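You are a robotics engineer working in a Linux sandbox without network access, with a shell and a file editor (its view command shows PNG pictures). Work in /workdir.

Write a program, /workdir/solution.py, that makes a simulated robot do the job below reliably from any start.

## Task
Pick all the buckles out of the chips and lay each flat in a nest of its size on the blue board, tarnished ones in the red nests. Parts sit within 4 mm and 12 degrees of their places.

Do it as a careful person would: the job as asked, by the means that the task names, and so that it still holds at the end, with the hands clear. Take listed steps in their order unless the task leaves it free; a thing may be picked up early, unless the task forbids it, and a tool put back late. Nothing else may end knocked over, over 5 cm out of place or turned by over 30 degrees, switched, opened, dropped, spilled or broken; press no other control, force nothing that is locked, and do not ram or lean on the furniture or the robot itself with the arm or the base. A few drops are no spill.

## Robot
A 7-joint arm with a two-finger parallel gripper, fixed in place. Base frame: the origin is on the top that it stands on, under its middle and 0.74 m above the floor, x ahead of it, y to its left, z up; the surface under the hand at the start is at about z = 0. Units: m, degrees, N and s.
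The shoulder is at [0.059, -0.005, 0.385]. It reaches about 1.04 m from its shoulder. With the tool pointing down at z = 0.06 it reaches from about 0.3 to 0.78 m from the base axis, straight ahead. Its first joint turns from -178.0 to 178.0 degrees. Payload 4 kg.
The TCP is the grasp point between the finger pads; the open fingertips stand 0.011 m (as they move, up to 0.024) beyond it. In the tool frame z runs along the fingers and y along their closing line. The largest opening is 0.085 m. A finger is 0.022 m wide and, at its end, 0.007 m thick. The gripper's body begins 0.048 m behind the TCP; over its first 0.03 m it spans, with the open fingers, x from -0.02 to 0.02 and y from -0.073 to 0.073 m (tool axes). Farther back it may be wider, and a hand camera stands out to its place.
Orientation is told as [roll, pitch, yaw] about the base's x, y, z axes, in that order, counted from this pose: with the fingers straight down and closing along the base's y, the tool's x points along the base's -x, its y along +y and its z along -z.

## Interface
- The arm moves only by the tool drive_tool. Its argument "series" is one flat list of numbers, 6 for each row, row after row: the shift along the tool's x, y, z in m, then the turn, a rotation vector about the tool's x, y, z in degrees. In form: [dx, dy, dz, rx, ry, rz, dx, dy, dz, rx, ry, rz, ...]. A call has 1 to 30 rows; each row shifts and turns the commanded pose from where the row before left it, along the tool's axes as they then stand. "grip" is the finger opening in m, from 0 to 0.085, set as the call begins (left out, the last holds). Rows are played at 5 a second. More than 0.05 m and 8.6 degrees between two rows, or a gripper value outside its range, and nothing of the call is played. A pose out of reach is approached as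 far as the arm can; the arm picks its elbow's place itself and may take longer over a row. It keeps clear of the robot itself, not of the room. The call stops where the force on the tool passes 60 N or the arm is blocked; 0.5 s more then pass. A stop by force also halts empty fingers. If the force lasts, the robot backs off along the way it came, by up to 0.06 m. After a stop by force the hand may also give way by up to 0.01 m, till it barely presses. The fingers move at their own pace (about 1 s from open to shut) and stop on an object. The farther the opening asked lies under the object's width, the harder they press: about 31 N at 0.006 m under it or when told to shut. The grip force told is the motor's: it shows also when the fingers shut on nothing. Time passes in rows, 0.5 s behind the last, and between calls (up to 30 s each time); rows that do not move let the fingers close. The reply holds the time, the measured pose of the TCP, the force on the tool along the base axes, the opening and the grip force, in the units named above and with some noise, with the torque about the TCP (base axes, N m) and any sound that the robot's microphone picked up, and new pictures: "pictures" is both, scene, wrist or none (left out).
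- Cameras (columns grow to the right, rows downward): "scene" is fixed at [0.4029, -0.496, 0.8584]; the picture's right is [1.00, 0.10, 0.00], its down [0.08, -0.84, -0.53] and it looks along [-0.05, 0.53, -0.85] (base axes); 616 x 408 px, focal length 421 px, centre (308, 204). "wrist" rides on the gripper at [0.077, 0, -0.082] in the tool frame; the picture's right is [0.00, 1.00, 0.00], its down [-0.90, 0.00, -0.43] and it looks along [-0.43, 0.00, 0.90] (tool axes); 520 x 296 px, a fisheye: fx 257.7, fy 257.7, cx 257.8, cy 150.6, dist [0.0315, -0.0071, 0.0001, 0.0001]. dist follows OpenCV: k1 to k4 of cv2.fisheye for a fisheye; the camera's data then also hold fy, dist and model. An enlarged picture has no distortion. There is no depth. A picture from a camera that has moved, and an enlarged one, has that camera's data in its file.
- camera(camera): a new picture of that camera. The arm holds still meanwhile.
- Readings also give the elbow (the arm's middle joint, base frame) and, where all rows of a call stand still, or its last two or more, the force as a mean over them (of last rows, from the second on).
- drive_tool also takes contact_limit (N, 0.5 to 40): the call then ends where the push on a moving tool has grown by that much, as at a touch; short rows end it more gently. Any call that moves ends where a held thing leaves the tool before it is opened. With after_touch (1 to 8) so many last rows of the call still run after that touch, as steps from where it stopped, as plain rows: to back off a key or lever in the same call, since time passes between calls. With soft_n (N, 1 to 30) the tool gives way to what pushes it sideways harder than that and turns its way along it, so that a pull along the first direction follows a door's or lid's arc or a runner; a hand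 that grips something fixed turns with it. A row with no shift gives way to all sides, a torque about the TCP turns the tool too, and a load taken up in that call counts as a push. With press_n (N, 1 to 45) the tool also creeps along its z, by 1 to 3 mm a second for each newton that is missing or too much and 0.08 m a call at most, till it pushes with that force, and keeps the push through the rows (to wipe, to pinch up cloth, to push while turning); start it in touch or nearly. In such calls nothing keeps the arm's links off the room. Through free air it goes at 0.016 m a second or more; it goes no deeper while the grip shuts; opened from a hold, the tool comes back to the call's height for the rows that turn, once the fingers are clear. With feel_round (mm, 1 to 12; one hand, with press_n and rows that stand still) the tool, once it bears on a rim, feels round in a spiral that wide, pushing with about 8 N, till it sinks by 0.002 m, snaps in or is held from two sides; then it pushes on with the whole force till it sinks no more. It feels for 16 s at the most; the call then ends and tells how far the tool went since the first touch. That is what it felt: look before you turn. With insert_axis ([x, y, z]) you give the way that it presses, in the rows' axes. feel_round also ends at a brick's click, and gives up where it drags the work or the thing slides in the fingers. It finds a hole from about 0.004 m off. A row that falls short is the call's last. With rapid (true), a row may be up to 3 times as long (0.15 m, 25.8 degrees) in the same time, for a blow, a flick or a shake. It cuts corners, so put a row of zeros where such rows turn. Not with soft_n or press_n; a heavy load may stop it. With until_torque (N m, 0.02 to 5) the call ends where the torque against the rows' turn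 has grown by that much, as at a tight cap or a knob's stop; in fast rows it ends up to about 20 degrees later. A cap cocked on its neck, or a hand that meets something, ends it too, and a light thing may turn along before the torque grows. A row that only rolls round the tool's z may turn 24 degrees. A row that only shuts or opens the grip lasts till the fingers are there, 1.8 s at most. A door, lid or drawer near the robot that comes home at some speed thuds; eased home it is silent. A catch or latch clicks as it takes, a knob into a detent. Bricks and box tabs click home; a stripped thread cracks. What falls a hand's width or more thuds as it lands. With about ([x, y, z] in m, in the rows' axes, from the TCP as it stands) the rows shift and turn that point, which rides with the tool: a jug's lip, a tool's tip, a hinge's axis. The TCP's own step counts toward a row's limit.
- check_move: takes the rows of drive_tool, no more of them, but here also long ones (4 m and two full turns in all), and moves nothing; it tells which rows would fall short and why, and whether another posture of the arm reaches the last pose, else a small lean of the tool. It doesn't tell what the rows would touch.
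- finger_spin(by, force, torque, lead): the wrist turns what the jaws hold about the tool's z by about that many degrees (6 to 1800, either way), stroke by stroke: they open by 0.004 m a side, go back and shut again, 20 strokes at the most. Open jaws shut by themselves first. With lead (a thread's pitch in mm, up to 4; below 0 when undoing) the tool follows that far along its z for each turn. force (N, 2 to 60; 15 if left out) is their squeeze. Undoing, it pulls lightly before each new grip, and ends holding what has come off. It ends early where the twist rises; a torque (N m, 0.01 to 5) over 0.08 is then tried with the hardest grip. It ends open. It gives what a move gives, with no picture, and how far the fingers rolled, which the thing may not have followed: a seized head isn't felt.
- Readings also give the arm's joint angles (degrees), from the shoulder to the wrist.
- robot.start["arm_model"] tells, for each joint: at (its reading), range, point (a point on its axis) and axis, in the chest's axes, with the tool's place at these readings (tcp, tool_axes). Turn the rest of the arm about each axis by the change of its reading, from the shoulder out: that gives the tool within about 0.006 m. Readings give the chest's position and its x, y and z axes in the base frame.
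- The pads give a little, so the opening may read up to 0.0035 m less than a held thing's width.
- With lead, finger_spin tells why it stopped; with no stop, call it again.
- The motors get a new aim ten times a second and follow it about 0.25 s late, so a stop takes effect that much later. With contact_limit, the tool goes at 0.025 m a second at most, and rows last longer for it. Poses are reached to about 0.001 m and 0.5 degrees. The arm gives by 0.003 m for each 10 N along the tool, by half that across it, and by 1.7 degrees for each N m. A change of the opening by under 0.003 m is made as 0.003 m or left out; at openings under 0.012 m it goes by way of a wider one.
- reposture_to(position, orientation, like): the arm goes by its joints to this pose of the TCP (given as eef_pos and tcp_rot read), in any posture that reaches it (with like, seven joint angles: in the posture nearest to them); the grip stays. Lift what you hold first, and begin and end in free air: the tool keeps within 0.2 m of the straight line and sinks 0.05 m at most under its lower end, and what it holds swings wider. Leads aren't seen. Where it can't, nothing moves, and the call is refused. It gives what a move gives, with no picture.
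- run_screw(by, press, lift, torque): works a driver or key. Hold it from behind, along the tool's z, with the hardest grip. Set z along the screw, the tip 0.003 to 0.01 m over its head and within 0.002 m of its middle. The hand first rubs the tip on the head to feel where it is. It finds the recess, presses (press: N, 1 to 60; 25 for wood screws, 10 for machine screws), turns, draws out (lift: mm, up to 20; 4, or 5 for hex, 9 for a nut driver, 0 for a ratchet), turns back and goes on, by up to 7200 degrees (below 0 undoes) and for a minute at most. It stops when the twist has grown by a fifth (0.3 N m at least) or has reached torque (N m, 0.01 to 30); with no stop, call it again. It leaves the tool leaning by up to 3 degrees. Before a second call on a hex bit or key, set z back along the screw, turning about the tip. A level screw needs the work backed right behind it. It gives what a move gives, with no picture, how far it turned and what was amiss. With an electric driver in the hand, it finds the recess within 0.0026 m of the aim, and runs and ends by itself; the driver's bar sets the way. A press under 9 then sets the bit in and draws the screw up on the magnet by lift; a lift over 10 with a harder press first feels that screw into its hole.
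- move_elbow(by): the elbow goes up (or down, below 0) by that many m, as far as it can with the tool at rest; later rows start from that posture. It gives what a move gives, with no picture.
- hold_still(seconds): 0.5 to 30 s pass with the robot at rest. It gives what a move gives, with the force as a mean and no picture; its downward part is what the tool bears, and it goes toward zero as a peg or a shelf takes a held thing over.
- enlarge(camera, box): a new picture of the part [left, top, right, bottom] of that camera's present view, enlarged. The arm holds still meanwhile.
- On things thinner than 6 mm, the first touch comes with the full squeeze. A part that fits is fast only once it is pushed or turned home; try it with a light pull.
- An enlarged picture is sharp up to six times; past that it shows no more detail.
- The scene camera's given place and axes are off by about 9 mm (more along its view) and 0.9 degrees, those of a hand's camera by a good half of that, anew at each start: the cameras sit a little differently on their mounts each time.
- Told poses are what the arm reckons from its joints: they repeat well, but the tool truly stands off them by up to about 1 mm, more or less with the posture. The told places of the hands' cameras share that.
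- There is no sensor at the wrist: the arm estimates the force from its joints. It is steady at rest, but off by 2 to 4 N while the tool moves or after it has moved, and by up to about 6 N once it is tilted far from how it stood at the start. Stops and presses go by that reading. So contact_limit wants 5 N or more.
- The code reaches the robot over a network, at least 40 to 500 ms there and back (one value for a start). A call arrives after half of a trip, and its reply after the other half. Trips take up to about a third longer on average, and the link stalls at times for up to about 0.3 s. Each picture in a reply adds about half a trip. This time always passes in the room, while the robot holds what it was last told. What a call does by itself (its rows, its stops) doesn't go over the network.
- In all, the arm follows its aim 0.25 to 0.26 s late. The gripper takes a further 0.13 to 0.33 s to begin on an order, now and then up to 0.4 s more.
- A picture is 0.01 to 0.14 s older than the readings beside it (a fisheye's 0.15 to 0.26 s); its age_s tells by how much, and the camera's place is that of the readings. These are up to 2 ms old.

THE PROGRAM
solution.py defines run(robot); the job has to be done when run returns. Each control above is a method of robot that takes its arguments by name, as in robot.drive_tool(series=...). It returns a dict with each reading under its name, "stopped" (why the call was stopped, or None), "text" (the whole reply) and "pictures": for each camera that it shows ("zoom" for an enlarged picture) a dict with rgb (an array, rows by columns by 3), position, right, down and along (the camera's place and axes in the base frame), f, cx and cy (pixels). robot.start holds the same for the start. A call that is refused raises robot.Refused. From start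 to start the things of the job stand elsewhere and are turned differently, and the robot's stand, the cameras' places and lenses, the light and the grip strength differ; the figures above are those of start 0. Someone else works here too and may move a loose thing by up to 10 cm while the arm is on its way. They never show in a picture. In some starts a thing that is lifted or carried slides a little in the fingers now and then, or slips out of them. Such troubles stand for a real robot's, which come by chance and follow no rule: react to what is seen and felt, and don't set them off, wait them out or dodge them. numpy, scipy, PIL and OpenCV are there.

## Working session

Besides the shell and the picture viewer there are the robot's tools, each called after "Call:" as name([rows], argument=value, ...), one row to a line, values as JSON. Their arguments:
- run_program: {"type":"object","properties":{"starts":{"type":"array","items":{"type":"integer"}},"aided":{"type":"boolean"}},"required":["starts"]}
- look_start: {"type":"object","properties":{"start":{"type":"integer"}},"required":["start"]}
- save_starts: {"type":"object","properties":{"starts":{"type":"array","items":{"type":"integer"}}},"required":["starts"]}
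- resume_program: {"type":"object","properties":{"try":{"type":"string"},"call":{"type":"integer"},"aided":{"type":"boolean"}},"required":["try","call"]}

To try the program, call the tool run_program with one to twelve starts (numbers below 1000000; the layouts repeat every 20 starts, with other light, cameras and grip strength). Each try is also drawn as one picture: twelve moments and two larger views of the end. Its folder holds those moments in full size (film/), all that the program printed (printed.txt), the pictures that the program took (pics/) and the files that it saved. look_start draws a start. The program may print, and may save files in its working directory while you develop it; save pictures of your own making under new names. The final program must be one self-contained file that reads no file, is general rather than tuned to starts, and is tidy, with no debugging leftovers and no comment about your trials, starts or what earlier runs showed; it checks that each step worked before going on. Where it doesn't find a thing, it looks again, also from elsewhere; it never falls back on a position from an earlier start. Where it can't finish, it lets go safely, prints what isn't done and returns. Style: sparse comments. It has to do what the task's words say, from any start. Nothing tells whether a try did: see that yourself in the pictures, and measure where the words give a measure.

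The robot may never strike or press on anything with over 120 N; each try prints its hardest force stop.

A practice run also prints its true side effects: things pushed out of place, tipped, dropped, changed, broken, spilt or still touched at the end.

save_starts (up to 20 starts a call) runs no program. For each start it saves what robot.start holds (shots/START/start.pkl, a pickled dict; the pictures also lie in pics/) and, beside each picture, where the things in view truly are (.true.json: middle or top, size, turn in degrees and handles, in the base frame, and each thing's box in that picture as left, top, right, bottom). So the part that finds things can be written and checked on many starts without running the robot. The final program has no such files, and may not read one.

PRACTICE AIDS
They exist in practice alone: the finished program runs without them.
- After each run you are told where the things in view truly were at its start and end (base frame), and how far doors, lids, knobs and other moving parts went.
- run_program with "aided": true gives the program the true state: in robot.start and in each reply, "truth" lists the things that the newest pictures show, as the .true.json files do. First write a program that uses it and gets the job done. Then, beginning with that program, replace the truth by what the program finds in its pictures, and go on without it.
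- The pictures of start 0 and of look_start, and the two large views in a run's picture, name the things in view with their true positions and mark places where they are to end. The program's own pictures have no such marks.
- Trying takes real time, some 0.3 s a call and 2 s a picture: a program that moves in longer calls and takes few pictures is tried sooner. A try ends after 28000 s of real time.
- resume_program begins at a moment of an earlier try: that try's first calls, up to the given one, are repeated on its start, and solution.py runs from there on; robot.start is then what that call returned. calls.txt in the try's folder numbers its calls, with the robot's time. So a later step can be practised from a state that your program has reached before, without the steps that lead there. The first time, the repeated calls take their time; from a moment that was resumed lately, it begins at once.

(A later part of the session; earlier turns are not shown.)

```bash
cd /workdir && cat src/c_view.py src/d_kit.py
```

```text
# ---------------------------------------------------------------- pictures

class View:
    """A picture with its camera; mount corrects the camera's told pose and gains its colour cast."""

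    def __init__(self, picture, tool=None, opening=WIDE_OPEN, mount=np.zeros(6), gains=np.ones(3)):
        axes = np.array([picture['right'], picture['down'], picture['along']], float).T
        u, _, vt = np.linalg.svd(axes)
        self.told = Pose(picture['position'], u @ vt)
        self.rgb = (picture['rgb'] * gains).astype(np.float32)
        self.f, self.centre = picture['f'], np.array([picture['cx'], picture['cy']])
        self.dist = picture['dist'] if picture.get('model') == 'fisheye' else None
        self.size = np.array(self.rgb.shape[1::-1])
        self.tool, self.opening, self.mount = tool, opening, mount
        self.cache = {}

    @property
    def pose(self):
        return self.told.nudged(self.mount)

    def project(self, points, pose=None):
        q = (pose or self.pose).local(points)
        if self.dist is None:
            return self.centre + self.f * q[..., :2] / np.maximum(q[..., 2:], 1e-4)
        r = np.linalg.norm(q[..., :2], axis=-1, keepdims=True) + 1e-12
        angle = np.arctan2(r, q[..., 2:])
        bent = angle * np.polyval([*self.dist[::-1], 1], angle ** 2)
        return self.centre + self.f * q[..., :2] * bent / r

    def inside(self, pixels, margin=2):
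        return ((pixels > margin) & (pixels < self.size - 1 - margin)).all(-1)

    def shows(self, points):
        """Which points are in the picture and not behind the hand or under the robot's base."""
        eye = self.pose.p
        seen = self.inside(self.project(points)) & ~hidden(eye, points, [BASE_PLATE]) & (base_gap(points) > 0)
        if self.tool is not None:
            grown = [b + [[-MM], [MM]] for b in hand_boxes(self.opening)[:6]]
            seen &= ~hidden(self.tool.local(eye), self.tool.local(points), grown)
        return seen

    def sample(self, image, pixels):
        pixels = np.asarray(pixels, np.float32)
        if pixels.size == 0:
            return np.zeros(pixels.shape[:-1] + image.shape[2:])
        if pixels.ndim == 2:
            return self.sample(image, pixels[None])[0]
        return cv2.remap(image, pixels[..., 0], pixels[..., 1], cv2.INTER_LINEAR, borderMode=cv2.BORDER_REPLICATE)

    def colour(self, name):
        if 'blue' not in self.cache:
            smooth = cv2.GaussianBlur(self.rgb / 255, (0, 0), 0.8)
            hue, saturation, value = cv2.split(cv2.cvtColor(smooth, cv2.COLOR_RGB2HSV))
            for key, middle, spread, least in COLOURS:
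                mask = (np.abs(wrap(hue - middle)) < spread) & (saturation > least) & (value > 0.07)
                self.cache[key] = mask.astype(np.float32)
            self.cache.update(saturation=saturation, value=value)
            self.cache['chip'] = np.maximum(self.cache['pink'], self.cache['teal'])
            self.cache['board'] = np.maximum(self.cache['blue'], self.cache['red'])
            red, green, blue = cv2.split(np.log(smooth + 0.05))
            self.cache['redness'] = np.log((smooth[..., 0] + 0.1) / (smooth[..., 1] + 0.1))
            self.cache['blueness'] = blue - green
            self.cache['tarnish'] = np.minimum((red - blue) / 2, green - blue)
        return self.cache[name]

    @property
    def gradients(self):
        """The structure tensor of the logarithmic colours."""
        if 'gradients' not in self.cache:
            image = cv2.GaussianBlur(np.log(self.rgb + 20), (0, 0), 0.9)
            gy, gx = np.gradient(image, axis=(0, 1))
            self.cache['gradients'] = np.dstack([(gx * gx).mean(2), (gx * gy).mean(2), (gy * gy).mean(2)])
        return self.cache['gradients']

    def edge_strength(self, pixels, normals):
        xx, xy, yy = np.moveaxis(self.sample(self.gradients, pixels), -1, 0)
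        nx, ny = normals[..., 0], normals[..., 1]
        across = np.maximum(xx * nx * nx + 2 * xy * nx * ny + yy * ny * ny, 0)
        return np.maximum(np.sqrt(across) - np.sqrt(np.maximum(xx + yy - across, 0)), 0)

    def outline(self, points, tangents, pose=None):
        pixels = self.project(points, pose)
        along = unit(self.project(points + 1e-4 * tangents, pose) - pixels)
        return pixels, along[:, ::-1] * (1, -1)


COLOURS = [('blue', 225, 22, 0.25), ('red', 5, 15, 0.45), ('pink', 346, 11, 0.36), ('teal', 168, 24, 0.40)]


def fit_edges(model, start, spread, reaches, contrast):
    """Moves the parameters until the model's edges lie on the pictures' edges.

    model(x) gives (view, camera pose, points, tangents) for each picture; spread is how far
    each parameter is expected to be from start, and reaches how many metres to search."""
    x = np.array(start, float)
    spread = np.asarray(spread, float)
    for reach in reaches:
        now = model(x)
        tried = [model(x + d) for d in np.diag(spread * 1e-3)]
        slopes, offsets, likelihoods, widths = [], [], [], []
        for i, (view, camera, points, tangents) in enumerate(now):
            if len(points) == 0:
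                continue
            pixels, normals = view.outline(points, tangents, camera)
            width = max(0.7, reach * view.f / np.linalg.norm(points.mean(0) - camera.p) / 2)
            steps = np.linspace(-2.5 * width, 2.5 * width, 41)
            profile = view.edge_strength(pixels[:, None] + steps[:, None] * normals[:, None], normals[:, None])
            profile = cv2.GaussianBlur(profile.astype(np.float32), (5, 1), 0.25 / (steps[1] - steps[0]) + 0.3)
            before, middle, after = profile[:, :-2], profile[:, 1:-1], profile[:, 2:]
            peak = (middle > before) & (middle >= after) & view.inside(pixels)[:, None]
            shift = np.clip((after - before) / (4 * middle - 2 * before - 2 * after + 1e-9), -0.5, 0.5)
            offsets.append(steps[1:-1] + shift * (steps[1] - steps[0]))
            likelihoods.append(peak * middle ** 2 / (middle ** 2 + contrast ** 2) * (1 + np.minimum(middle / contrast, 4)) / 3)
            slopes.append(np.stack([((view.project(t[i][2], t[i][1]) - pixels) * normals).sum(1) for t in tried], 1) * 1e3)
            widths.append(np.full(len(points), width))
        if not slopes:
            break
        J, offset, likelihood = np.vstack(slopes), np.vstack(offsets), np.vstack(likelihoods)
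        width, step = np.concatenate(widths), np.zeros(len(x))
        for _ in range(4):
            weight = likelihood * np.exp(-0.5 * ((offset - (J @ step)[:, None]) / width[:, None]) ** 2)
            weight /= (weight.sum(1, keepdims=True) + 0.15) * (2 * width[:, None]) ** 2
            normal = J.T @ (J * weight.sum(1, keepdims=True)) + np.eye(len(x))
            step = np.linalg.solve(normal, J.T @ (weight * offset).sum(1) - (x - start) / spread)
        x += step * spread
    return x


def edge_support(view, points, tangents, contrast):
    """For each point, from 0 to 1, how clearly an edge of its direction runs through it."""
    pixels, normals = view.outline(points, tangents)
    strength = view.edge_strength(pixels, normals)
    return strength ** 2 / (strength ** 2 + contrast ** 2)


def best_outline(poses, points, inward, views):
    """The pose at which a grey or white thing's outline parts it best from the green table."""
    total = np.zeros(len(poses))
    for view in views:
        seen = view.shows(poses[len(poses) // 2](points))
        for side in (1, -1):
            places = np.stack([pose(points[seen] + side * inward[seen]) for pose in poses])
            total += side * np.clip(view.sample(view.colour('redness'), view.project(places)), -0.2, 0.02).sum(1)
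    return poses[int(total.argmax())]


def floor_grid(centre, half, step, z):
    xs = np.arange(-half, half + step / 2, step)
    x, y = np.meshgrid(xs + centre[0], xs + centre[1])
    return np.dstack([x, y, np.full_like(x, z)])


def colour_map(views, name, grid):
    """On a grid of places, the share of the pictures that show that colour there, and where any shows them."""
    total, count = np.zeros(grid.shape[:2], np.float32), np.zeros(grid.shape[:2], np.float32)
    for view in views:
        seen = view.shows(grid.reshape(-1, 3)).reshape(grid.shape[:2])
        total += seen * view.sample(view.colour(name), view.project(grid))
        count += seen
    return total / np.maximum(count, 1), count > 0


def best_placement(grid, maps, pattern, half):
    """The level pose at which pattern(x, y), one weight for each map, agrees best with the maps."""
    step = grid[0, 1, 0] - grid[0, 0, 0]
    cells = int(half / step)
    patch = floor_grid((0, 0), cells * step, step, 0)
    stack = cv2.copyMakeBorder(np.dstack(maps).astype(np.float32), *[cells] * 4, cv2.BORDER_CONSTANT)
    best = (-np.inf, None)
    for yaw in range(0, 360, 3):
        local = patch @ about('z', yaw)
        template = np.dstack(pattern(local[..., 0], local[..., 1])).astype(np.float32)
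        _, score, _, (column, row) = cv2.minMaxLoc(cv2.matchTemplate(stack, template, cv2.TM_CCORR))
        score /= np.maximum(template, 0).sum()
        if score > best[0]:
            best = (score, Pose(grid[row, column] * (1, 1, 0), about('z', yaw)))
    return best


# ---------------------------------------------------------------- board and tray

SIZES = {'small': np.array([28.0, 33.0, 4.0]) * MM, 'medium': np.array([35.0, 41.3, 5.0]) * MM,
         'large': np.array([45.0, 53.1, 6.0]) * MM}
BOARD_HALF = np.array([0.1495, 0.129])
BOARD_TOP, SEAT, REST, WALL_TOP = 0.0114, 0.0163, 0.018, 0.0242
OVER_WALL = WALL_TOP + 0.7 * MM
BOARD_FITTINGS = [box((-0.06, 0.06), (-0.132, -0.127), (0, 0.013))] + [
    box((s * 0.135, s * 0.15), (t * 0.114, t * 0.129), (0.01, 0.017)) for s in (-1, 1) for t in (-1, 1)]
BOARD_BULK = [box(*np.outer(BOARD_HALF, (-1, 1)), (0, BOARD_TOP)), box((-0.129, 0.129), (-0.118, 0), (0, WALL_TOP)),
              box((-0.137, 0.137), (-0.012, 0.12), (0, WALL_TOP))]
NEST_PITCH = 0.0722
NEST_ROWS = [('small', -0.09395), ('small', -0.04197), ('medium', 0.01615), ('large', 0.0865)]
RELIEF_CELLS = 1240
BOARD_CONTRAST = 0.02
TRAY_HALF, TRAY_RIM, TRAY_FLOOR, CHIP_TOP = np.array([0.1825, 0.139]), 0.036, 0.004, 0.018


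class Nest:
    def __init__(self, size, x, y, red):
        self.size, self.red = size, red
        self.place = np.array([x, y, 0.0])
        self.seat = Pose(self.place + (REST + SIZES[size][2] / 2) * UP)
        self.kind = 'tarnished' if red else size
        self.buckle, self.tries, self.grips = None, 0, None
        width, length, _ = SIZES[size] / 2
        outer, end, gap, pad = width + 4.37 * MM, length + 4.45 * MM, 0.55 * length, width - 3.25 * MM
        self.half = np.array([outer, end])
        top, stub, wall, bevel = 2.15 * MM, 3.76 * MM, 3.47 * MM, WALL_TOP - 3.3 * MM
        self.boxes = [box((-pad, pad), (-length, length), (0, SEAT))]
        lines = []
        for s in (-1, 1):
            self.boxes += [box((-outer, outer), (s * end, s * (end - top)), (0, WALL_TOP)),
                           box((-outer, outer), (s * end, s * (end - wall)), (0, bevel))]
            for y, z, half in ((end, WALL_TOP, outer), (end - top, WALL_TOP, pad), (end, BOARD_TOP, outer),
                               (end - wall, SEAT, pad)):
                lines.append(((-0.9 * half, s * y, z), (0.9 * half, s * y, z), 8))
            lines.append(((s * pad, -gap, SEAT), (s * pad, gap, SEAT), 8))
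            for t in (-1, 1):
                self.boxes += [box((t * outer, t * (outer - top)), (s * gap, s * end), (0, WALL_TOP)),
                               box((t * outer, t * (outer - stub)), (s * gap, s * end), (0, bevel))]
                for x, z in ((outer, WALL_TOP), (outer - top, WALL_TOP), (outer - stub, BOARD_TOP), (outer, BOARD_TOP)):
                    lines.append(((t * x, s * (gap + MM), z), (t * x, s * (end - 4.5 * MM), z), 4))
                lines.append(((t * (outer - 0.6 * MM), s * gap, WALL_TOP), (t * (outer - 1.4 * MM), s * gap, WALL_TOP), 2))
        self.boxes = [b + self.place for b in self.boxes]
        self.points = np.vstack([np.linspace(a, b, n) for a, b, n in lines]) + self.place
        self.tangents = np.vstack([[unit(np.subtract(b, a))] * n for a, b, n in lines])


class Board:
    """The board's x runs along its rows of nests, its y from the small nests to the large."""

    def __init__(self, pose):
        self.pose = pose
        self.nests = [Nest(size, (column - 1.5) * NEST_PITCH, y, row == 0 and column >= 2)
                      for row, (size, y) in enumerate(NEST_ROWS) for column in range(4)]
        self.relief = np.zeros((RELIEF_CELLS, RELIEF_CELLS), np.float32)
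        for corners in BOARD_BULK[:1] + [b for n in self.nests for b in n.boxes]:
            (x0, y0), (x1, y1) = self.cells(corners + [[-0.4 * MM], [0.4 * MM]])
            self.relief[x0:x1 + 1, y0:y1 + 1] = np.maximum(self.relief[x0:x1 + 1, y0:y1 + 1], corners[1, 2])

    @staticmethod
    def cells(local):
        return np.clip(local[:, :2] / (0.25 * MM) + RELIEF_CELLS / 2, 0, RELIEF_CELLS - 1).astype(int)

    def height(self, points):
        return self.relief[tuple(self.cells(self.pose.local(points)).T)]

    @classmethod
    def find(cls, views):
        grid = floor_grid((0.2, 0), 0.7, 0.005, SEAT)
        blue, seen = colour_map(views, 'blue', grid)
        red = colour_map(views, 'red', grid)[0]
        red_nests = [n for n in cls(Pose()).nests if n.red]

        def pattern(x, y):
            beyond = np.maximum(abs(x) - BOARD_HALF[0], abs(y) - BOARD_HALF[1])
            nests = sum((abs(x - n.place[0]) < n.half[0]) & (abs(y - n.place[1]) < n.half[1]) for n in red_nests)
            return (beyond < 0) * (1.0 - nests) - 2.0 * ((beyond > 0) & (beyond < 0.02)), 8.0 * nests

        score, pose = best_placement(grid, [(blue - 0.3) * seen / 0.7, red], pattern, 0.23)
        note('board', round(score, 2), pose.p.round(3), round(pose.yaw))  # DEV
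        return cls(pose) if score > 0.3 else None

    def edges(self, view, nests, pose=None):
        """The points and tangents of those nests that the picture shows, in the board's frame."""
        pose = pose or self.pose
        eye, points, tangents = pose.local(view.pose.p), [], []
        for nest in nests:
            near = [n for n in self.nests if apart(n.place, nest.place) < 0.071]
            seen = ~hidden(eye, nest.points, [b for n in near for b in n.boxes])
            points.append(nest.points[seen])
            tangents.append(nest.tangents[seen])
        points, tangents = np.vstack(points), np.vstack(tangents)
        plain = cv2.erode(view.colour('board'), np.ones((5, 5)))
        seen = view.shows(pose(points)) & (view.sample(plain, view.project(pose(points))) > 0.9)
        return points[seen], tangents[seen]

    def align(self, view, nests, reach):
        """The shift along the board that lays these nests best on the picture's edges, or None."""
        points, tangents = self.edges(view, nests)
        if len(points) < 40:
            return None
        shifts = floor_grid((0, 0), reach, max(reach / 35, 0.25 * MM), 0).reshape(-1, 3)
        _, normals = view.outline(self.pose(points), tangents @ self.pose.R.T)
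        strength = view.edge_strength(view.project(self.pose(points + shifts[:, None])), normals)
        return shifts[(strength ** 2 / (strength ** 2 + BOARD_CONTRAST ** 2)).mean(1).argmax()]

    def refine(self, view, nests, pose, spread, reaches):
        points, tangents = self.edges(view, nests, pose)
        camera = view.pose

        def model(x):
            moved = pose.nudged(x)
            return [(view, camera, moved(points), tangents @ moved.R.T)]

        return pose.nudged(fit_edges(model, np.zeros(6), spread, reaches, BOARD_CONTRAST))

    def seen_in(self, view, point):
        """The board's pose as this picture shows it near the point."""
        nests = [n for n in self.nests if apart(self.pose(n.place), point) < 0.1]
        return self.refine(view, nests, self.pose, [0.7 * MM, 0.7 * MM, 0.4 * MM, 1e-4, 1e-4, 0.002],
                           np.array([0.8, 0.6, 0.5]) * MM)

    def sighting(self, view, reach):
        """Points of the board and where the picture shows them, or None."""
        shifts = [(nest.place + SEAT * UP, self.align(view, [nest], reach)) for nest in self.nests]
        shifts = [(place, shift) for place, shift in shifts if shift is not None]
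        if len(shifts) < 4:
            return None
        places, shifts = map(np.array, zip(*shifts))
        pixels = view.project(self.pose(places + shifts))
        spread = np.array([0.02, 0.02, 0.01, 0.01, 0.01, 0.04])
        fit = least_squares(lambda x: np.r_[(view.project(self.pose.nudged(x)(places)) - pixels).ravel(), x / spread],
                            np.r_[np.median(shifts, axis=0), 0, 0, 0], x_scale=spread, loss='soft_l1')
        pose = self.refine(view, self.nests, self.pose.nudged(fit.x), spread, np.array([1.5, 1, 1, 0.7, 0.7]) * MM)
        points, tangents = self.edges(view, self.nests, pose)
        support = edge_support(view, pose(points), tangents @ pose.R.T, BOARD_CONTRAST).mean()
        note('  board view', len(places), len(points), support.round(2), pose.p.round(4), round(pose.yaw, 2), round(pose.tilt, 2))  # DEV
        return (view, points[::5], view.project(pose(points[::5]))) if support > 0.45 else None

    def calibrate(self, views, mount):
        """Fits the board's pose and the camera's mount to pictures from several sides."""
        for reach in (0.024, 0.005):
            sightings = [s for s in (self.sighting(view, reach) for view in views) if s]
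            if len(sightings) < 3:
                return False

            def misses(x):
                pose = self.pose.nudged([x[6], x[7], 0, 0, 0, x[8]])
                return [(view.project(pose(points), view.told.nudged(x)) - pixels) / view.f
                        * np.linalg.norm(pose(points.mean(0)) - view.told.p) for view, points, pixels in sightings]

            def residuals(x):
                return np.concatenate([np.r_[m.mean(0) / (0.5 * MM), (m - m.mean(0)).ravel() / (0.1 * MM * len(m) ** 0.5)]
                                       for m in misses(x)] + [x[:3] / 0.004, x[3:6] / 0.006])

            x = least_squares(residuals, np.r_[mount, 0, 0, 0], x_scale=0.01).x
            worst = max(np.linalg.norm(m, axis=1).mean() for m in misses(x))
            note('calibrated', (x[:3] / MM).round(2), np.degrees(x[3:6]).round(2), 'miss', [(np.linalg.norm(m, axis=1).mean() / MM).round(2) for m in misses(x)])  # DEV
            mount[:] = x[:6]
            self.pose = self.pose.nudged([x[6], x[7], 0, 0, 0, x[8]])
        note('board at', self.pose.p.round(4), round(self.pose.yaw, 2))  # DEV
        return worst < 1.5 * MM


class Tray:
    """The tray's x runs along its length, its y away from the robot."""

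    def __init__(self, pose):
        self.pose = pose if pose.R[:, 1] @ pose.p > 0 else pose @ Pose(R=about('z', 180))

    @classmethod
    def find(cls, views):
        grid = floor_grid((0.3, 0), 0.65, 0.004, 0.01)
        chips, seen = colour_map(views, 'chip', grid)
        chips += colour_map(views, 'red', grid)[0]
        heap = np.minimum(cv2.GaussianBlur(cv2.morphologyEx(chips, cv2.MORPH_CLOSE, np.ones((7, 7))), (0, 0), 1) / 0.2, 1)

        def pattern(x, y):
            beyond = np.maximum(abs(x) - TRAY_HALF[0], abs(y) - TRAY_HALF[1])
            return [1.0 * (beyond < -0.01) - 2.0 * ((beyond > 0.005) & (beyond < 0.035))]

        score, pose = best_placement(grid, [(heap - 0.3) * seen / 0.7], pattern, 0.28)
        note('tray', round(score, 2), pose.p.round(3), round(pose.yaw))  # DEV
        return cls(pose) if score > 0.3 else None

    def align(self, views, steps):
        points, normals = rounded(TRAY_HALF[0], -TRAY_HALF[1], TRAY_HALF[1], 0.012, 0.012, 0.01)
        points, normals = np.c_[points, np.full(len(points), TRAY_RIM)], np.c_[normals, np.zeros(len(points))]
        for step in steps:
            tries = [self.pose.nudged(np.array([x, y, 0, 0, 0, 4 * yaw]) * step)
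                     for x, y, yaw in itertools.product(range(-3, 4), range(-3, 4), range(-2, 3))]
            self.pose = best_outline(tries, points, -step * normals, views)
        note('tray aligned', self.pose.p.round(4), round(self.pose.yaw, 1))  # DEV

    def gains(self, views):
        """The factors on red, green and blue that make the tray's floor grey."""
        floor = self.pose(floor_grid((0, 0), 0.11, 0.002, 0.005).reshape(-1, 3))
        colours = np.vstack([view.sample(view.rgb, view.project(floor[view.shows(floor)])) for view in views])
        high, low = colours.max(1), colours.min(1)
        grey = colours[(low > 0.75 * high) & (low > 40) & (high < 235)]
        return np.median(grey.mean(1, keepdims=True) / grey, axis=0) if len(grey) > 100 else np.ones(3)

    def holds(self, point, margin=0.0):
        return (np.abs(self.pose.local(point)[..., :2]) < TRAY_HALF - margin).all(-1)


class Sheet:
    """The leaning card behind the board; its frame lies at the middle of its lower edge, z up its face."""

    def __init__(self, board):
        self.foot = board.pose @ Pose((0.14, 0.168, 0))
        self.half = 0.33

    @property
    def pose(self):
        return self.foot @ Pose(R=about('x', -21))

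    def align(self, views):
        self.half = 0.212
        lean = about('x', -21)
        lower = [((x, 0, 0), (0, 0, 1)) for x in np.linspace(-0.2, 0.2, 40)]
        sides = [((s * self.half, 0, z), (-s, 0, 0)) for s in (-1, 1) for z in np.linspace(0.01, 0.16, 20)]
        points, inward = (np.array(part) @ lean.T for part in zip(*lower, *sides))
        for step, count in ((0.005, 22), (0.002, 5)):
            tries = [self.foot.nudged(np.array([x, y, 0, 0, 0, 5 * yaw]) * step)
                     for x, y, yaw in itertools.product(range(-count, count + 1), range(-5, 6), range(-3, 4))]
            self.foot = best_outline(tries, points, 0.004 * inward, views)

    def gap(self, points):
        x, y, z = self.pose.local(points).T
        outside = np.array([abs(x) - self.half, -y, z - 0.305])
        return np.linalg.norm(np.maximum(outside, 0), axis=0) + np.minimum(outside.max(0), 0)


class Room:
    """What is known of the things that the hand has to keep clear of."""

    def __init__(self):
        self.board = self.tray = self.sheet = None
        self.snags = np.zeros((0, 4))  # x, y, z and a weight, where a finger may have been stopped

    def ground(self, points):
        """The height of the table, tray or board under the points."""
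        tray = np.where(self.tray.holds(points, 0.011), TRAY_FLOOR, TRAY_RIM * self.tray.holds(points, -0.002))
        return np.maximum(tray, self.board.height(points))

    def rise(self, points):
        """How far the points have to rise to be above the ground."""
        return (self.ground(points) - points[:, 2]).max()

    def hindrance(self, place, shift):
        """How much stands in the way of a thing that is drawn so far, and round the place where it ends."""
        end = place + shift
        path = np.vstack([floor_grid(point, 0.012, 0.004, 0).reshape(-1, 3) for point in np.linspace(place, end, 4)[1:]])
        around = floor_grid(end, 0.045, 0.006, 0).reshape(-1, 3)
        leeway = np.r_[base_gap(np.array([end, (*end[:2], BASE_PLATE[:, 2].mean())])), self.sheet.gap(end[None])]
        return (12 * np.maximum(self.ground(path) - place[2], 0).mean() + 3 * self.ground(around).mean()
                - 0.6 * np.minimum(leeway, 0.13).sum())

    def gap(self, points):
        gap = np.minimum(base_gap(points), points[:, 2])
        if self.tray:
            beyond = (np.abs(self.tray.pose.local(points)[:, :2]) - TRAY_HALF).max(1)
            gap = np.minimum.reduce([gap, np.maximum(np.abs(beyond + 0.004) - 0.004, points[:, 2] - TRAY_RIM),
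                                     np.maximum(beyond, points[:, 2] - CHIP_TOP - 0.008)])
        if self.board:
            local = self.board.pose.local(points)
            gap = np.minimum.reduce([gap, *(box_gap(local, corners) for corners in BOARD_BULK),
                                     box_gap(abs(local), BOARD_FITTINGS[-1]),
                                     self.sheet.gap(points), 0.355 - local[:, 1], local[:, 0] + 0.35])
        return gap

    def body_gap(self, tool, opening):
        """The room round all of the hand but the fingers, which only have to keep off the robot."""
        hand = Hand.at(opening)
        return min((self.gap(tool(hand.body)) - hand.radii).min(), base_gap(tool(hand.fingers)).min())

    def clearance(self, tool, opening, load=np.zeros((0, 3))):
        return min(self.body_gap(tool, opening), self.gap(tool(np.vstack([Hand.at(opening).fingers, load]))).min())

    def admits(self, tool, *openings):
        return within_reach(tool) and all(self.body_gap(tool, opening) > 2.2 * MM for opening in openings)
```

```bash
cd /workdir && cat src/e_buckle.py src/f_arm.py
```

```text
# ---------------------------------------------------------------- buckles

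# Outline and slots of the large buckle in mm: half width, ends along y, corner radii. The tab is at +y.
CONTOURS = [(22.3, -26.5, 26.5, 8.1, 13.7), (15.2, 6.1, 11.15, 2.2, 2.2),
            (16.3, -4.3, 1.1, 2.2, 2.2), (16.2, -21.3, -9.3, 3.2, 3.2)]
METAL_CONTRAST = 0.035
MAP_STEP = 0.7 * MM
CHIP_TOPS = [(0.015, (0.0052, 0.0056)), (0.0195, (0.0073, 0.0078))]
FORESHORTENINGS = [(1, 1), (0.87, 4), (0.74, 6), (0.6, 9), (0.47, 12)]
FLIPPED = Pose(R=about('y', 180))


class Shape:
    """The edges of a buckle, which is a slightly arched plate."""

    def __init__(self, size):
        loops = [rounded(*contour, 1.8) for contour in CONTOURS]
        flat = np.vstack([points for points, _ in loops])
        normals = np.vstack([n * (1 if i == 0 else -1) for i, (_, n) in enumerate(loops)])
        along = flat[:, 1] / 26.5
        self.scale = SIZES[size][0] / 45
        self.upper = np.c_[flat, 2.4 - 2.0 * along ** 2 - 0.63 * along ** 4] * self.scale
        self.lower = self.upper - 2.7 * self.scale * UP
        self.normals = np.c_[normals, np.zeros(len(flat))]
        self.tangents = np.cross(UP, self.normals)
        self.outer = np.arange(len(flat)) < len(loops[0][0])
        self.metal = self.upper - 1.6 * self.scale * self.normals
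        self.rim = np.vstack([self.upper[self.outer], self.lower[self.outer]])


SHAPES = {size: Shape(size) for size in SIZES}


class Buckle:
    def __init__(self, size, pose):
        self.size, self.pose, self.shape = size, pose, SHAPES[size]
        self.score, self.covered, self.tarnish = 0.0, 0.0, 0.0
        self.tries, self.misses, self.shoves, self.guesses = 0, 0, 0, []
        self.clean = False  # known to be face up and free of chips

    def exposed(self, view):
        """Which edge points the picture could show, and which of them are not under a chip."""
        metal = self.pose(self.shape.metal)
        shown = view.shows(metal) & view.shows(self.pose(self.shape.upper))
        return shown, shown & (view.sample(view.colour('chip'), view.project(metal)) < 0.5)

    def faces(self, view):
        shape = self.shape
        return (shape.upper, shape.lower) if self.pose.local(view.pose.p)[2] > 0 else (shape.lower, shape.upper)

    def edges(self, view):
        near, far = self.faces(view)
        free = self.exposed(view)[1]
        wall = free & ((unit(self.pose.local(view.pose.p) - far) * self.shape.normals).sum(1) > 0.25)
        return np.vstack([near[free], far[wall]]), np.vstack([self.shape.tangents[free], self.shape.tangents[wall]])

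    def fit(self, views, reaches, shift=0.003, depth=0.003, tilt=0.2):
        edges = [(view, view.pose, *self.edges(view)) for view in views]

        def moved(x):
            return Pose(self.pose.p + x[:3], turn(x[3:]) @ self.pose.R)

        def model(x):
            pose = moved(x)
            return [(view, camera, pose(points), tangents @ pose.R.T) for view, camera, points, tangents in edges]

        self.pose = moved(fit_edges(model, np.zeros(6), [shift, shift, depth, tilt, tilt, 0.15],
                                    np.array(reaches) * MM, METAL_CONTRAST))
        return self.judge(views)

    def judge(self, views):
        """Scores the pose from below 0 to about 1 by the edges that the pictures show at it."""
        scores, covered, tarnish = [], [], []
        for view in views:
            shown, free = self.exposed(view)
            tangents = self.shape.tangents[free] @ self.pose.R.T
            near, far = (edge_support(view, self.pose(face[free]), tangents, METAL_CONTRAST) for face in self.faces(view))
            wall = (unit(self.pose.local(view.pose.p)) * self.shape.normals[free]).sum(1) > 0
            support = np.where(wall, np.maximum(near, (near + 2 * far) / 3), near)
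            scores.append((1.4 * (support - 0.3).sum() - 0.08 * (shown & ~free).sum()) / max(shown.sum(), 0.7 * len(shown)))
            covered.append(1 - free.sum() / max(shown.sum(), 1))
            tarnish.append(view.sample(view.colour('tarnish'), view.project(self.pose(self.shape.metal[free]))).mean()
                         if free.any() else 0)
        self.score, self.covered, self.tarnish = np.mean(scores), np.mean(covered), np.mean(tarnish)
        return self

    def at(self, pose):
        moved = copy.copy(self)
        moved.pose = pose
        return moved

    def refit(self, views, **spread):
        return self.at(self.pose).fit(views, (1.5, 1.0, 0.8), **spread).fit(views, (0.6, 0.5, 0.4), **spread)

    def expect(self, seat, short, farthest):
        """Notes that the buckle should lie so far short of the seat, and may lie anywhere up to the farthest."""
        self.pose, self.misses = seat @ resting(short), 0
        self.guesses = [seat @ resting(s) for s in np.arange(-0.002, farthest + 0.007, 0.002)]

    def by_guesses(self, views):
        """The fits that keep to the height and tilt of a guess, which a slanted look could not tell."""
        fits = [(guess, self.at(guess).refit(views, depth=0.0003, tilt=0.03)) for guess in self.guesses]
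        return [fit for guess, fit in fits if abs(guess.local(fit.pose.p)[1]) < 1.6 * MM and abs(fit.pose.p[2] - guess.p[2]) < MM]

    def is_one_of(self, others, view):
        """Whether this is one of the other buckles, taken for nearer to the eye or farther."""
        eye = view.pose.p
        return any(np.linalg.norm(np.cross(other.pose.p - eye, unit(self.pose.p - eye))) < 0.004
                   and abs(self.pose.R[:, 1] @ other.pose.R[:, 1]) > 0.95 for other in others)

    @property
    def laden(self):
        return self.covered > 0.03

    @property
    def steep(self):
        return self.frame.tilt > 35

    @property
    def face_up(self):
        return self.pose.R[2, 2] > 0

    @property
    def frame(self):
        """The pose with z on the side that is up."""
        return self.pose if self.face_up else self.pose @ FLIPPED

    @property
    def kind(self):
        return 'tarnished' if self.size == 'small' and self.tarnish > 0.055 else self.size

    def __repr__(self):  # DEV
        return f'<{self.kind} {(self.pose.p / MM).round(1)} yaw {self.pose.yaw:.1f} tilt {self.pose.tilt:.1f} s {self.score:.2f} c {self.covered:.2f} b {self.tarnish:.2f}>'  # DEV


def direction_field(view, grid):
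    """The picture's edges on the grid, as strength times the cosine and sine of twice their direction."""
    pixels = view.project(grid)
    blur = max(0.5, 0.35 * np.linalg.norm(pixels[1, 0] - pixels[0, 0]))
    image = view.sample(cv2.GaussianBlur(np.log(view.rgb + 20), (0, 0), blur), pixels)
    gy, gx = np.gradient(image, axis=(0, 1))
    field = np.dstack([(gx * gx - gy * gy).mean(2), 2 * (gx * gy).mean(2)])
    energy = (gx * gx + gy * gy).mean(2)
    field /= (energy + 0.15 * cv2.GaussianBlur(energy, (0, 0), 2) + 0.05 ** 2)[..., None]
    return (field * view.shows(grid.reshape(-1, 3)).reshape(*grid.shape[:2], 1)).astype(np.float32)


def flat_tops(view, centre):
    """Rows of x, y, z and a weight on the round tops of upright chips, which a finger cannot push aside."""
    step, rows = 0.4 * MM, []
    x, y, _ = np.moveaxis(floor_grid((0, 0), 0.009, step, 0), -1, 0)
    distance, twice = np.hypot(x, y), 2 * np.arctan2(y, x)
    for height, radii in CHIP_TOPS:
        grid = floor_grid(centre, 0.05, step, height)
        field, cover = direction_field(view, grid), 0
        for radius in radii:
            ring = np.exp(-0.5 * ((distance - radius) / (0.35 * MM)) ** 2)
            score = sum(cv2.filter2D(field[..., i], -1, ring * wave(twice) / ring.sum()) for i, wave in enumerate((np.cos, np.sin)))
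            cover = np.maximum(cover, cv2.dilate(np.clip((score - 0.38) / 0.3, 0, 1) ** 2, (distance < radius).astype(np.uint8)))
        rows.append(np.dstack([grid, cover])[::4, ::4].reshape(-1, 4))
    return np.vstack([part[part[:, 3] > 0.05] for part in rows])


def templates(size, slants):
    """Maps from a buckle's plane to the grid, for all turns and so many steps of foreshortening."""
    squeezes = [(factor, 180 * i / count) for factor, count in FORESHORTENINGS[:slants + 1] for i in range(count)]
    for (factor, direction), yaw in itertools.product(squeezes, range(0, 360, 6 if size == 'small' else 5)):
        along = about('z', direction)[:2, 0]
        yield (np.eye(2) - (1 - factor) * np.outer(along, along)) @ about('z', yaw)[:2, :2]


def poses_for(shape, mapping, centre, eye):
    """The level pose for a plain turn, else the two tilted ones that look like the mapping from the eye."""
    u, factors, vt = np.linalg.svd(mapping)
    level = np.eye(3)
    level[:2, :2] = u @ vt
    if factors[1] > 0.99:
        return [Pose(centre - shape.scale * UP, level)]
    sight, axis = unit(eye - centre), np.r_[u[:, 0], 0]
    facing = turn(swing(UP, sight))
    slant = np.arccos(np.clip(factors[1] * np.sqrt(1 - (sight[:2] @ u[:, 1]) ** 2), 0, 1))
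    return [Pose(centre - shape.scale * UP, facing @ turn(axis * s * slant) @ level) for s in (-1, 1)]


def search(view, centre, half, sizes, known, slants, places, choices):
    """The buckles that the picture shows round the centre beside the known ones, the clearest first."""
    grid = floor_grid(centre, half + 0.036, MAP_STEP, centre[2])
    count, side = len(grid), fft.next_fast_len(len(grid), True)
    coloured = view.sample(np.maximum(view.colour('chip'), view.colour('board') * (slants < 3)), view.project(grid))
    field = direction_field(view, grid) * (1 - cv2.erode(coloured, np.ones((3, 3))))[..., None]
    spectrum = fft.rfft2(cv2.GaussianBlur(field, (0, 0), 0.7).transpose(2, 0, 1), (side, side))
    margin = int(0.036 / MAP_STEP)
    inner = (slice(margin, count - margin),) * 2
    proposals = []
    for size in sizes:
        shape, mappings = SHAPES[size], list(templates(size, max(slants, 2 * (size == 'small'))))
        best, which = np.full((2, count - 2 * margin, count - 2 * margin), -1.0), np.zeros((2, *grid[inner].shape[:2]), int)
        for index, mapping in enumerate(mappings):
            tangents = unit(shape.tangents[:, :2] @ mapping.T)
            column, row = np.round(-shape.upper[:, :2] @ mapping.T / MAP_STEP).astype(int).T
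            stamp = np.zeros((2, side, side), np.float32)
            stamp[:, row, column] = tangents[:, 1] ** 2 - tangents[:, 0] ** 2, -2 * tangents[:, 0] * tangents[:, 1]
            score = fft.irfft2((spectrum * fft.rfft2(stamp)).sum(0), (side, side))[inner] / len(tangents)
            layer = int(np.linalg.det(mapping) < 0.99)
            which[layer][score > best[layer]] = index
            np.maximum(best[layer], score, out=best[layer])
        for scores, indices in zip(best, which):
            for row, column in zip(*np.nonzero((scores == cv2.dilate(scores, np.ones((5, 5)))) & (scores > 0.09))):
                proposals.append((scores[row, column] * (shape.scale / MM) ** 0.5, size,
                                  mappings[indices[row, column]], grid[inner][row, column]))
    proposals.sort(key=lambda proposal: -proposal[0])
    found, tried = [], []
    for _, size, mapping, place in proposals:
        if len(tried) >= places * choices:
            break
        if (sum(apart(place, other) < 0.012 for other in tried) >= choices or any(apart(place, b.pose.p) < 0.006 for b in known)
                or any(b.score > 0.55 and apart(place, b.pose.p) < 0.6 * SIZES[b.size][1] for b in found)):
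            continue
        tried.append(place)
        for pose in poses_for(SHAPES[size], mapping, place, view.pose.p):
            buckle = Buckle(size, pose).fit([view], (1.3, 1.0, 0.8), depth=0.002).fit([view], (0.7, 0.5), depth=0.002)
            found += [buckle] * (not buckle.is_one_of(known, view))
    return distinct(found)


def find_held(view, expected):
    """The buckle in the fingers, which may have slid and swung between the pads."""
    points, tangents = (part[::2] for part in (expected.shape.upper, expected.shape.tangents))
    shifts = np.array([(x, 0, z) for x in range(-8, 9) for z in range(-6, 9, 2)]) * MM @ view.tool.R.T
    seen = expected.exposed(view)[0][::2]
    proposals = []
    for pitch in range(-35, 36, 7):
        pose = Pose(expected.pose.p, turn(view.tool.R[:, 1] * np.radians(pitch)) @ expected.pose.R)
        _, normals = view.outline(pose(points[seen]), tangents[seen] @ pose.R.T)
        strength = view.edge_strength(view.project(pose(points[seen]) + shifts[:, None]), normals)
        support = (strength ** 2 / (strength ** 2 + METAL_CONTRAST ** 2)).sum(1)
        proposals += [(support[i], pose.shifted(shifts[i])) for i in np.argsort(support)[-2:]]
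    poses = [expected.pose] + [pose for _, pose in sorted(proposals, key=lambda proposal: -proposal[0])[:4]]
    return max((expected.at(pose).refit([view], depth=0.002) for pose in poses), key=lambda buckle: buckle.score)


class Stray:
    """A chip, or a buckle on its edge, on the table or board; the pose's x runs along it."""

    def __init__(self, blob, coloured):
        R = min((about('z', yaw) for yaw in range(0, 180, 3)), key=lambda R: np.ptp(blob @ R[:, 1]))
        low, high = (blob @ R).min(0), (blob @ R).max(0)
        self.pose, (self.length, self.width, _) = Pose(R @ (low + high) / 2, R), high - low
        self.coloured = coloured > 0.3
        self.is_chip = self.coloured or self.length < 0.026

    def __repr__(self):  # DEV
        return f'<stray {(self.pose.p / MM).round()} {self.length / MM:.0f}x{self.width / MM:.0f} chip {self.is_chip}>'  # DEV


def strays(view, room, centre, half, buckles):
    """What lies on the table or board round the centre beside these buckles."""
    grid = floor_grid(centre, half, MM, 0.004 + SEAT * (room.board.height(centre[None])[0] > 0))
    points, pixels, eye, board = grid.reshape(-1, 3), view.project(grid), view.pose.p, room.board.pose
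    on_table = eye + (points - eye) * eye[2] / (eye[2] - points[0, 2])
    redness, blueness, blue, chip, value, saturation = (
        view.sample(view.colour(name), pixels).ravel() for name in ('redness', 'blueness', 'blue', 'chip', 'value', 'saturation'))

    def behind(pose, *boxes):
        return hidden(pose.local(eye), pose.local(on_table), boxes)

    over_board = behind(board, box(*np.outer(BOARD_HALF + 0.002, (-1, 1)), (0, BOARD_TOP + 0.002)))
    amid_board = behind(board, box(*np.outer(BOARD_HALF - 0.004, (-1, 1)), (BOARD_TOP - MM, BOARD_TOP)))
    known = ((base_gap(points) < 0.008) | behind(Pose(), BASE_PLATE + [[-0.004], [0.004]]) | behind(board, *BOARD_FITTINGS)
             | behind(room.tray.pose, box(*np.outer(TRAY_HALF + 0.004, (-1, 1)), (0, TRAY_RIM + MM)))
             | behind(room.sheet.pose, box((-0.225, 0.225), (-0.012, 0.1), (-0.02, 0.33))))
    for buckle in buckles:
        if apart(buckle.pose.p, centre) < 1.5 * half + 0.04:
            known |= behind(buckle.pose, np.outer((-0.5, 0.5), SIZES[buckle.size] + 0.005)) & (over_board | (chip < 0.5))
    shown = view.shows(points)
    table = shown & ~known & ~over_board
< truncated lines 277-295 >
...or k in kept):
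            kept.append(buckle)
    return kept


# ---------------------------------------------------------------- moving and looking

class Setback(Exception):
    """A step did not work; the job can go on from a new look."""


class Arm:
    def __init__(self, robot, room):
        self.robot, self.room = robot, room
        self.reply = robot.start
        self.mount, self.gains = np.zeros(6), np.ones(3)
        self.held, self.held_width = None, 0.0
        self.way_back = []
        self.random = np.random.default_rng(0)
        self.wound = 180 + self.reply['joint angles'][6]
        self.track_winding()

    @property
    def pose(self):
        R = Rotation.from_euler('xyz', self.reply['tcp_rot'], degrees=True).as_matrix()
        return Pose(self.reply['eef_pos'], R @ DOWN)

    @property
    def tip(self):
        return self.pose((0, 0, fingertip(self.opening)))

    @property
    def opening(self):
        return float(np.clip(self.reply['width'], 0, WIDE_OPEN))

    @property
    def lost(self):
        return self.held is not None and bool(self.opening < self.held_width - 3.5 * MM)

    def track_winding(self, path=()):
        for pose in [*path, self.pose]:
            self.wound += wrap(winding(pose) - self.wound)

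    def follow(self, path, rest=0, grip=None, **options):
        """Drives through the poses; returns why it stopped short, if it did."""
        if grip is not None:
            options['grip'] = float(np.clip(grip, 0, WIDE_OPEN))
        path = [pose for a, b in zip([self.pose, *path], path) for pose in short_steps(a, b)]
        rows = rows_along(self.pose, path) + [[0.0] * 6] * rest
        for i in range(0, len(rows), 30):
            try:
                self.reply = self.robot.drive_tool(series=sum(rows[i:i + 30], []), **options)
            except self.robot.Refused as refusal:
                raise Setback(refusal)
            options.pop('grip', None)
            done = path[i:i + 30]
            misses = [np.linalg.norm(pose.p - self.pose.p) + 0.03 * np.linalg.norm(pose.R - self.pose.R) for pose in done]
            stopped = (self.reply['stopped'] or 'the buckle has slipped out' * self.lost
                       or 'the arm fell short' * bool(done and misses[-1] > 0.01))
            if stopped and done:
                done = done[:int(np.argmin(misses))]
            self.track_winding(done)
            note('    at', self.pose.p.round(4), self.reply['tcp_rot'], 'h', round(self.wound), 'q', np.round(self.reply['joint angles']).astype(int), 'F', self.reply['force'], 'w', self.reply['width'], self.reply['grip_force'], 'e', ((self.pose.p - [self.pose, *done][-1].p) / MM).round(1), (stopped or '')[:140], '' if stopped or not done or np.linalg.norm(self.pose.p - done[-1].p) < 0.002 else ('SHORT', [(k, str(v)[:150]) for k, v in self.reply.items() if k not in robot_keys(self)]))  # DEV
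            if 'thud' in self.reply['text'] or 'sound' in self.reply['text']: note('SOUND', [x for x in self.reply['text'].splitlines() if 'thud' in x or 'sound' in x])  # DEV
            if stopped:
                return stopped
        return None

    def move(self, goal, step=0.03, **options):
        return self.follow(between(self.pose, goal, step, 6), **options)

    def move_through(self, stops, step=0.012, **options):
        return self.follow([p for a, b in zip([self.pose, *stops], stops) for p in between(a, b, step, 6)], **options)

    def back_out(self):
        """Leaves a narrow place by the way noted for it."""
        if self.way_back:
            self.insist(self.move_through(self.way_back))
            self.way_back = []

    def settle(self, goal, step=0.01, tolerance=0.4 * MM, **options):
        for _ in range(3):
            miss = self.pose.inverse() @ goal
            if np.linalg.norm(miss.p) < tolerance and np.linalg.norm(turn_vector(miss.R)) < 0.006:
                break
            stopped = self.move(goal, step, rest=1, **options)
            if stopped:
                return stopped
        return None

    def skim(self, first, last, slack):
        """Pushes as low as the first pose toward the last, and higher each time that it is stopped short."""
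        back = unit((first.p - last.p) * (1, 1, 0))
        for _ in range(3):
            if self.settle(first, MM, 0.35 * MM, contact_limit=6):
                self.move(self.pose.shifted(0.5 * MM * UP), rest=1)
                first = self.pose
            level, height = last.at_height(first.p[2]), self.pose.p[2]
            stopped = self.move_through([level.shifted(0.004 * back), level.shifted(-MM * UP)], 0.002, rest=1, contact_limit=7)
            left, place = max((self.pose.p - last.p) @ back, 0), self.pose
            note('    stroke', round((height - last.p[2]) / MM, 1), 'to', round((place.p[2] - last.p[2]) / MM, 1), 'left', round(left / MM, 1), 'F', round(self.reply['force'] @ back, 1), 'stop' * bool(stopped))  # DEV
            self.move(place.shifted((0.003 + left * (not stopped)) * back + 1.5 * MM * UP), 0.004, rest=1)
            if left < slack:
                return
            first = Pose(place.p + 0.004 * back, last.R).at_height(max(height + 0.5 * MM, last.p[2]))

    def grip(self, opening):
        return self.follow([], rest=2, grip=opening)

    def close_gently(self, least):
        """Narrows the fingers step by step until they touch, since a hard grip shoots a chip away."""
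        for opening in np.arange(least, self.opening - 3 * MM, 3.4 * MM)[::-1]:
            self.grip(opening)
            if self.reply['grip_force'] > 1.5:
                return

    def can_follow(self, path):
        """Asks the controller; long paths are thinned to the rows that it takes."""
        keep = np.unique(np.linspace(0, len(path) - 1, min(len(path), 30)).round().astype(int))
        try:
            reply = self.robot.check_move(series=sum(rows_along(self.pose, [path[i] for i in keep]), []))
        except self.robot.Refused:
            return False
        if reply.get('would fall short'): note('    check:', str(reply['would fall short'])[:160])  # DEV
        return not reply.get('would fall short')

    def routes(self, goal, end, opening):
        """Free ways to the goal that end with this winding: straight, or through stops that grow from both ends.

        At first they also keep the elbow well ahead, and a load away from the base, where it would be hard to pick up."""
        load = self.held.pose(self.held.shape.rim[::4]) if self.held else np.zeros((0, 3))
        first, last = (self.pose, self.wound), (goal, end)

        def leeway(pose):
            beside = base_gap(pose.at_height(BASE_PLATE[0, 2]).p[None])[0] if self.held else 1
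            return np.array([self.room.clearance(pose, opening, load), elbow_lead(pose), beside])

        at_ends = [(pose.p, leeway(pose) - (MM, 0.01, 0.01)) for pose in (self.pose, goal)]

        def free(pose):
            eased = [least + np.array([0.1, 0.2, 0.2]) * np.linalg.norm(pose.p - place) for place, least in at_ends]
            return within_reach(pose) and (leeway(pose) > np.min([wished, *eased], axis=0)).all()

        def linked(a, b):
            poses = way_between(a, b, 0.018, 4)[:-1]
            return all(map(free, poses[2::4] + poses[::4] + poses[1::2]))

        def reaching(tree, stop):
            near = tree[:1] + sorted(tree[1:], key=lambda branch: effort(branch[-1], stop))[:2]
            return next((branch for branch in near if linked(branch[-1], stop)), None)

        heads, tails = [[first]], [[last]]
        for wished, spreads in (((0.012, 0.13, 0.08), (0.02, 0.05)), ((0.012, 0, -1), (0.03, 0.06, 0.09, 0.12))):
            if linked(first, last):
                yield way_between(first, last)
            for spread in spreads:
                for stop in filter(lambda stop: free(stop[0]), stops_between(first, last, 40, spread, self.random)):
                    head, tail = reaching(heads, stop), reaching(tails, stop)
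                    if head and tail:
                        stops = [*head, stop, *tail[::-1]]
                        yield [pose for a, b in zip(stops, stops[1:]) for pose in way_between(a, b)]
                    elif head or tail:
                        (heads if head else tails).append([*(head or tail), stop])

    def lift_elbow(self, allowed_sag):
        sag = (SHOULDER + high_elbow(self.pose))[2] - self.reply['elbow'][2]
        if sag > allowed_sag:
            with contextlib.suppress(self.robot.Refused):
                self.reply = self.robot.move_elbow(by=float(min(sag, 0.3)))
            note('    elbow', round(sag, 3), 'to', round((SHOULDER + high_elbow(self.pose))[2] - self.reply['elbow'][2], 3), np.round(self.reply['joint angles']).astype(int), self.reply['t'], self.reply['stopped'])  # DEV

    def drive(self, path, grip):
        """Follows a route in stages and lifts the elbow where it sags, so that the forearm keeps off the card and the walls."""
        sheet = self.room.sheet
        while path:
            close = [elbow_lead(pose) < 0.13 or bool(sheet and sheet.gap(wrist_of(pose)[None])[0] < 0.1) for pose in path[:12]]
            count = max(3, np.argmax(close)) if any(close) else 12
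            self.insist(self.follow(path[:count], int(count >= len(path)), grip))
            path, grip = path[count:], None
            self.lift_elbow(0.02 if any(close) else np.clip(0.4 * self.room.gap(np.array([self.reply['elbow']]))[0], 0.04, 0.18))

    def inch(self, path, grip):
        """Follows a route in short stages with the elbow lifted before each, as far as the arm can."""
        note('  INCH')  # DEV
        for i in range(0, len(path), 4):
            self.lift_elbow(0.01)
            if not self.can_follow(path[i:i + 4]):
                return False
            self.insist(self.follow(path[i:i + 4], 0, grip))
        self.lift_elbow(0.01)
        return True

    def travel(self, goal, then=(), grip=None, persist=False):
        """Goes to the goal if there is a way from which the arm can go on through the further poses."""
        onward = [pose for a, b in zip([goal, *then], then) for pose in between(a, b, 0.03, 8)]
        ends = [end for end in winding(goal) + np.array([-360, 0, 360]) if -25 < end < 400]
        refused = []
        for end in sorted(ends, key=lambda end: abs(end - self.wound) + 8 * max(0, 25 - end) + 5 * max(0, end - 365)):
            for path in itertools.islice(self.routes(goal, end, self.opening if grip is None else grip), 2):
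                if self.can_follow(path + onward):
                    self.drive(path, grip)
                    return True
                refused.append(path)
        return bool(persist and refused) and self.inch(refused[0], grip) and self.can_follow([goal, *onward])

    def reach(self, options):
        """Of pairs of a journey and its purpose, makes the first journey that has a way, if need be from the plain posture."""
        tried = []
        for journey, purpose in options:
            if self.travel(*journey, persist=len(tried) % 4 == 0):
                return purpose
            tried.append((journey, purpose))
        if tried:
            self.straighten()
        return next((purpose for journey, purpose in tried if self.travel(*journey)), None)

    @property
    def flipped(self):
        joints = self.reply['joint angles']
        return joints[1] < 0 or abs(joints[2]) > 110 or abs(joints[4]) > 90

    def straighten(self):
        """Takes the plain posture again, high over the tray."""
        joints = self.reply['joint angles']  # DEV
        place, heading = self.room.tray.pose((0, -0.03, 0.27)), lean_and_heading(self.pose.R)[1]
        if any(self.travel(Pose(place, aimed(heading + turn_by))) for turn_by in (0, 90, -90)):
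            side = float(bearing(place - SHOULDER))
            with contextlib.suppress(self.robot.Refused):
                self.reply = self.robot.reposture_to(position=place.tolist(), orientation=[0, 0, wrap(side + 180)],
                                                     like=[side, 20, 0, 110, 0, 50, 0])
                self.wound = 180
            self.track_winding()
        note('STRAIGHTEN', np.round(joints), np.round(self.reply['joint angles']), self.reply['stopped'])  # DEV

    @staticmethod
    def insist(stopped):
        if stopped:
            raise Setback(stopped)

    def view_by(self, control, name, **arguments):
        """A wrist picture, taken once the arm has come to rest."""
        self.reply = self.robot.hold_still(seconds=0.5)
        reply = control(camera='wrist', **arguments)
        self.shot = reply  # DEV
        return View(reply['pictures'][name], self.pose, self.opening, self.mount, self.gains)

    def wide_view(self):
        return self.view_by(self.robot.camera, 'wrist')

    def close_view(self, point, radius):
        """An enlarged wrist picture of a ball round the point."""
        lens = View(self.robot.start['pictures']['wrist'])
        camera = self.pose @ CAMERA
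        half = int(np.clip(lens.f * np.arctan(radius / np.linalg.norm(point - camera.p)), 44, lens.size[1] // 2))
        x, y = np.clip(lens.project(point, camera), half, lens.size - half).astype(int).tolist()
        return self.view_by(self.robot.enlarge, 'zoom', box=[x - half, y - half, x + half, y + half])

    def viewpoints(self, point, distance, heading=None, slant=0.0):
        """Tool poses that show the point above the fingers; slant is the wished angle from straight down."""
        heading = lean_and_heading(self.pose.R)[1] if heading is None else heading
        sight = CAMERA.R @ about('x', 10)[:, 2]
        options = sorted((abs(change) + 3 * abs(extra) + 200 * (scale - 1), change, extra, scale)
                         for change in range(-180, 180, 15) for extra in (0, -10, 10, 20, 30, 45, 60, -20, -30)
                         for scale in (1, 1.25, 1.6))
        for lead, (_, change, extra, scale) in itertools.product((0.13, 0.06), options):
            R = aimed(heading + change, 15.5 - slant - extra)
            tool = Pose(point - R @ (CAMERA.p + sight * distance * scale), R)
            if (within_reach(tool) and elbow_lead(tool) > lead and 10 < winding(tool)
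                    and self.room.clearance(tool, WIDE_OPEN) > 0.015
                    and not hidden(tool(CAMERA.p), point + 0.02 * np.r_[np.eye(3)[:2], -np.eye(3)[:2]], [BASE_PLATE]).any()):
                yield tool

    def face(self, point, distance, heading=None, slant=0.0):
        for tool in itertools.islice(self.viewpoints(point, distance, heading, slant), 0, 40, 4):
            try:
                if self.travel(tool, grip=WIDE_OPEN):
                    return
            except Setback:
                self.lift_elbow(0.01)
        raise Setback('no place to look from')

    def look_at(self, point, distance, radius, heading=None, slant=0.0):
        self.face(point, distance, heading, slant)
        return self.close_view(point, radius)
```

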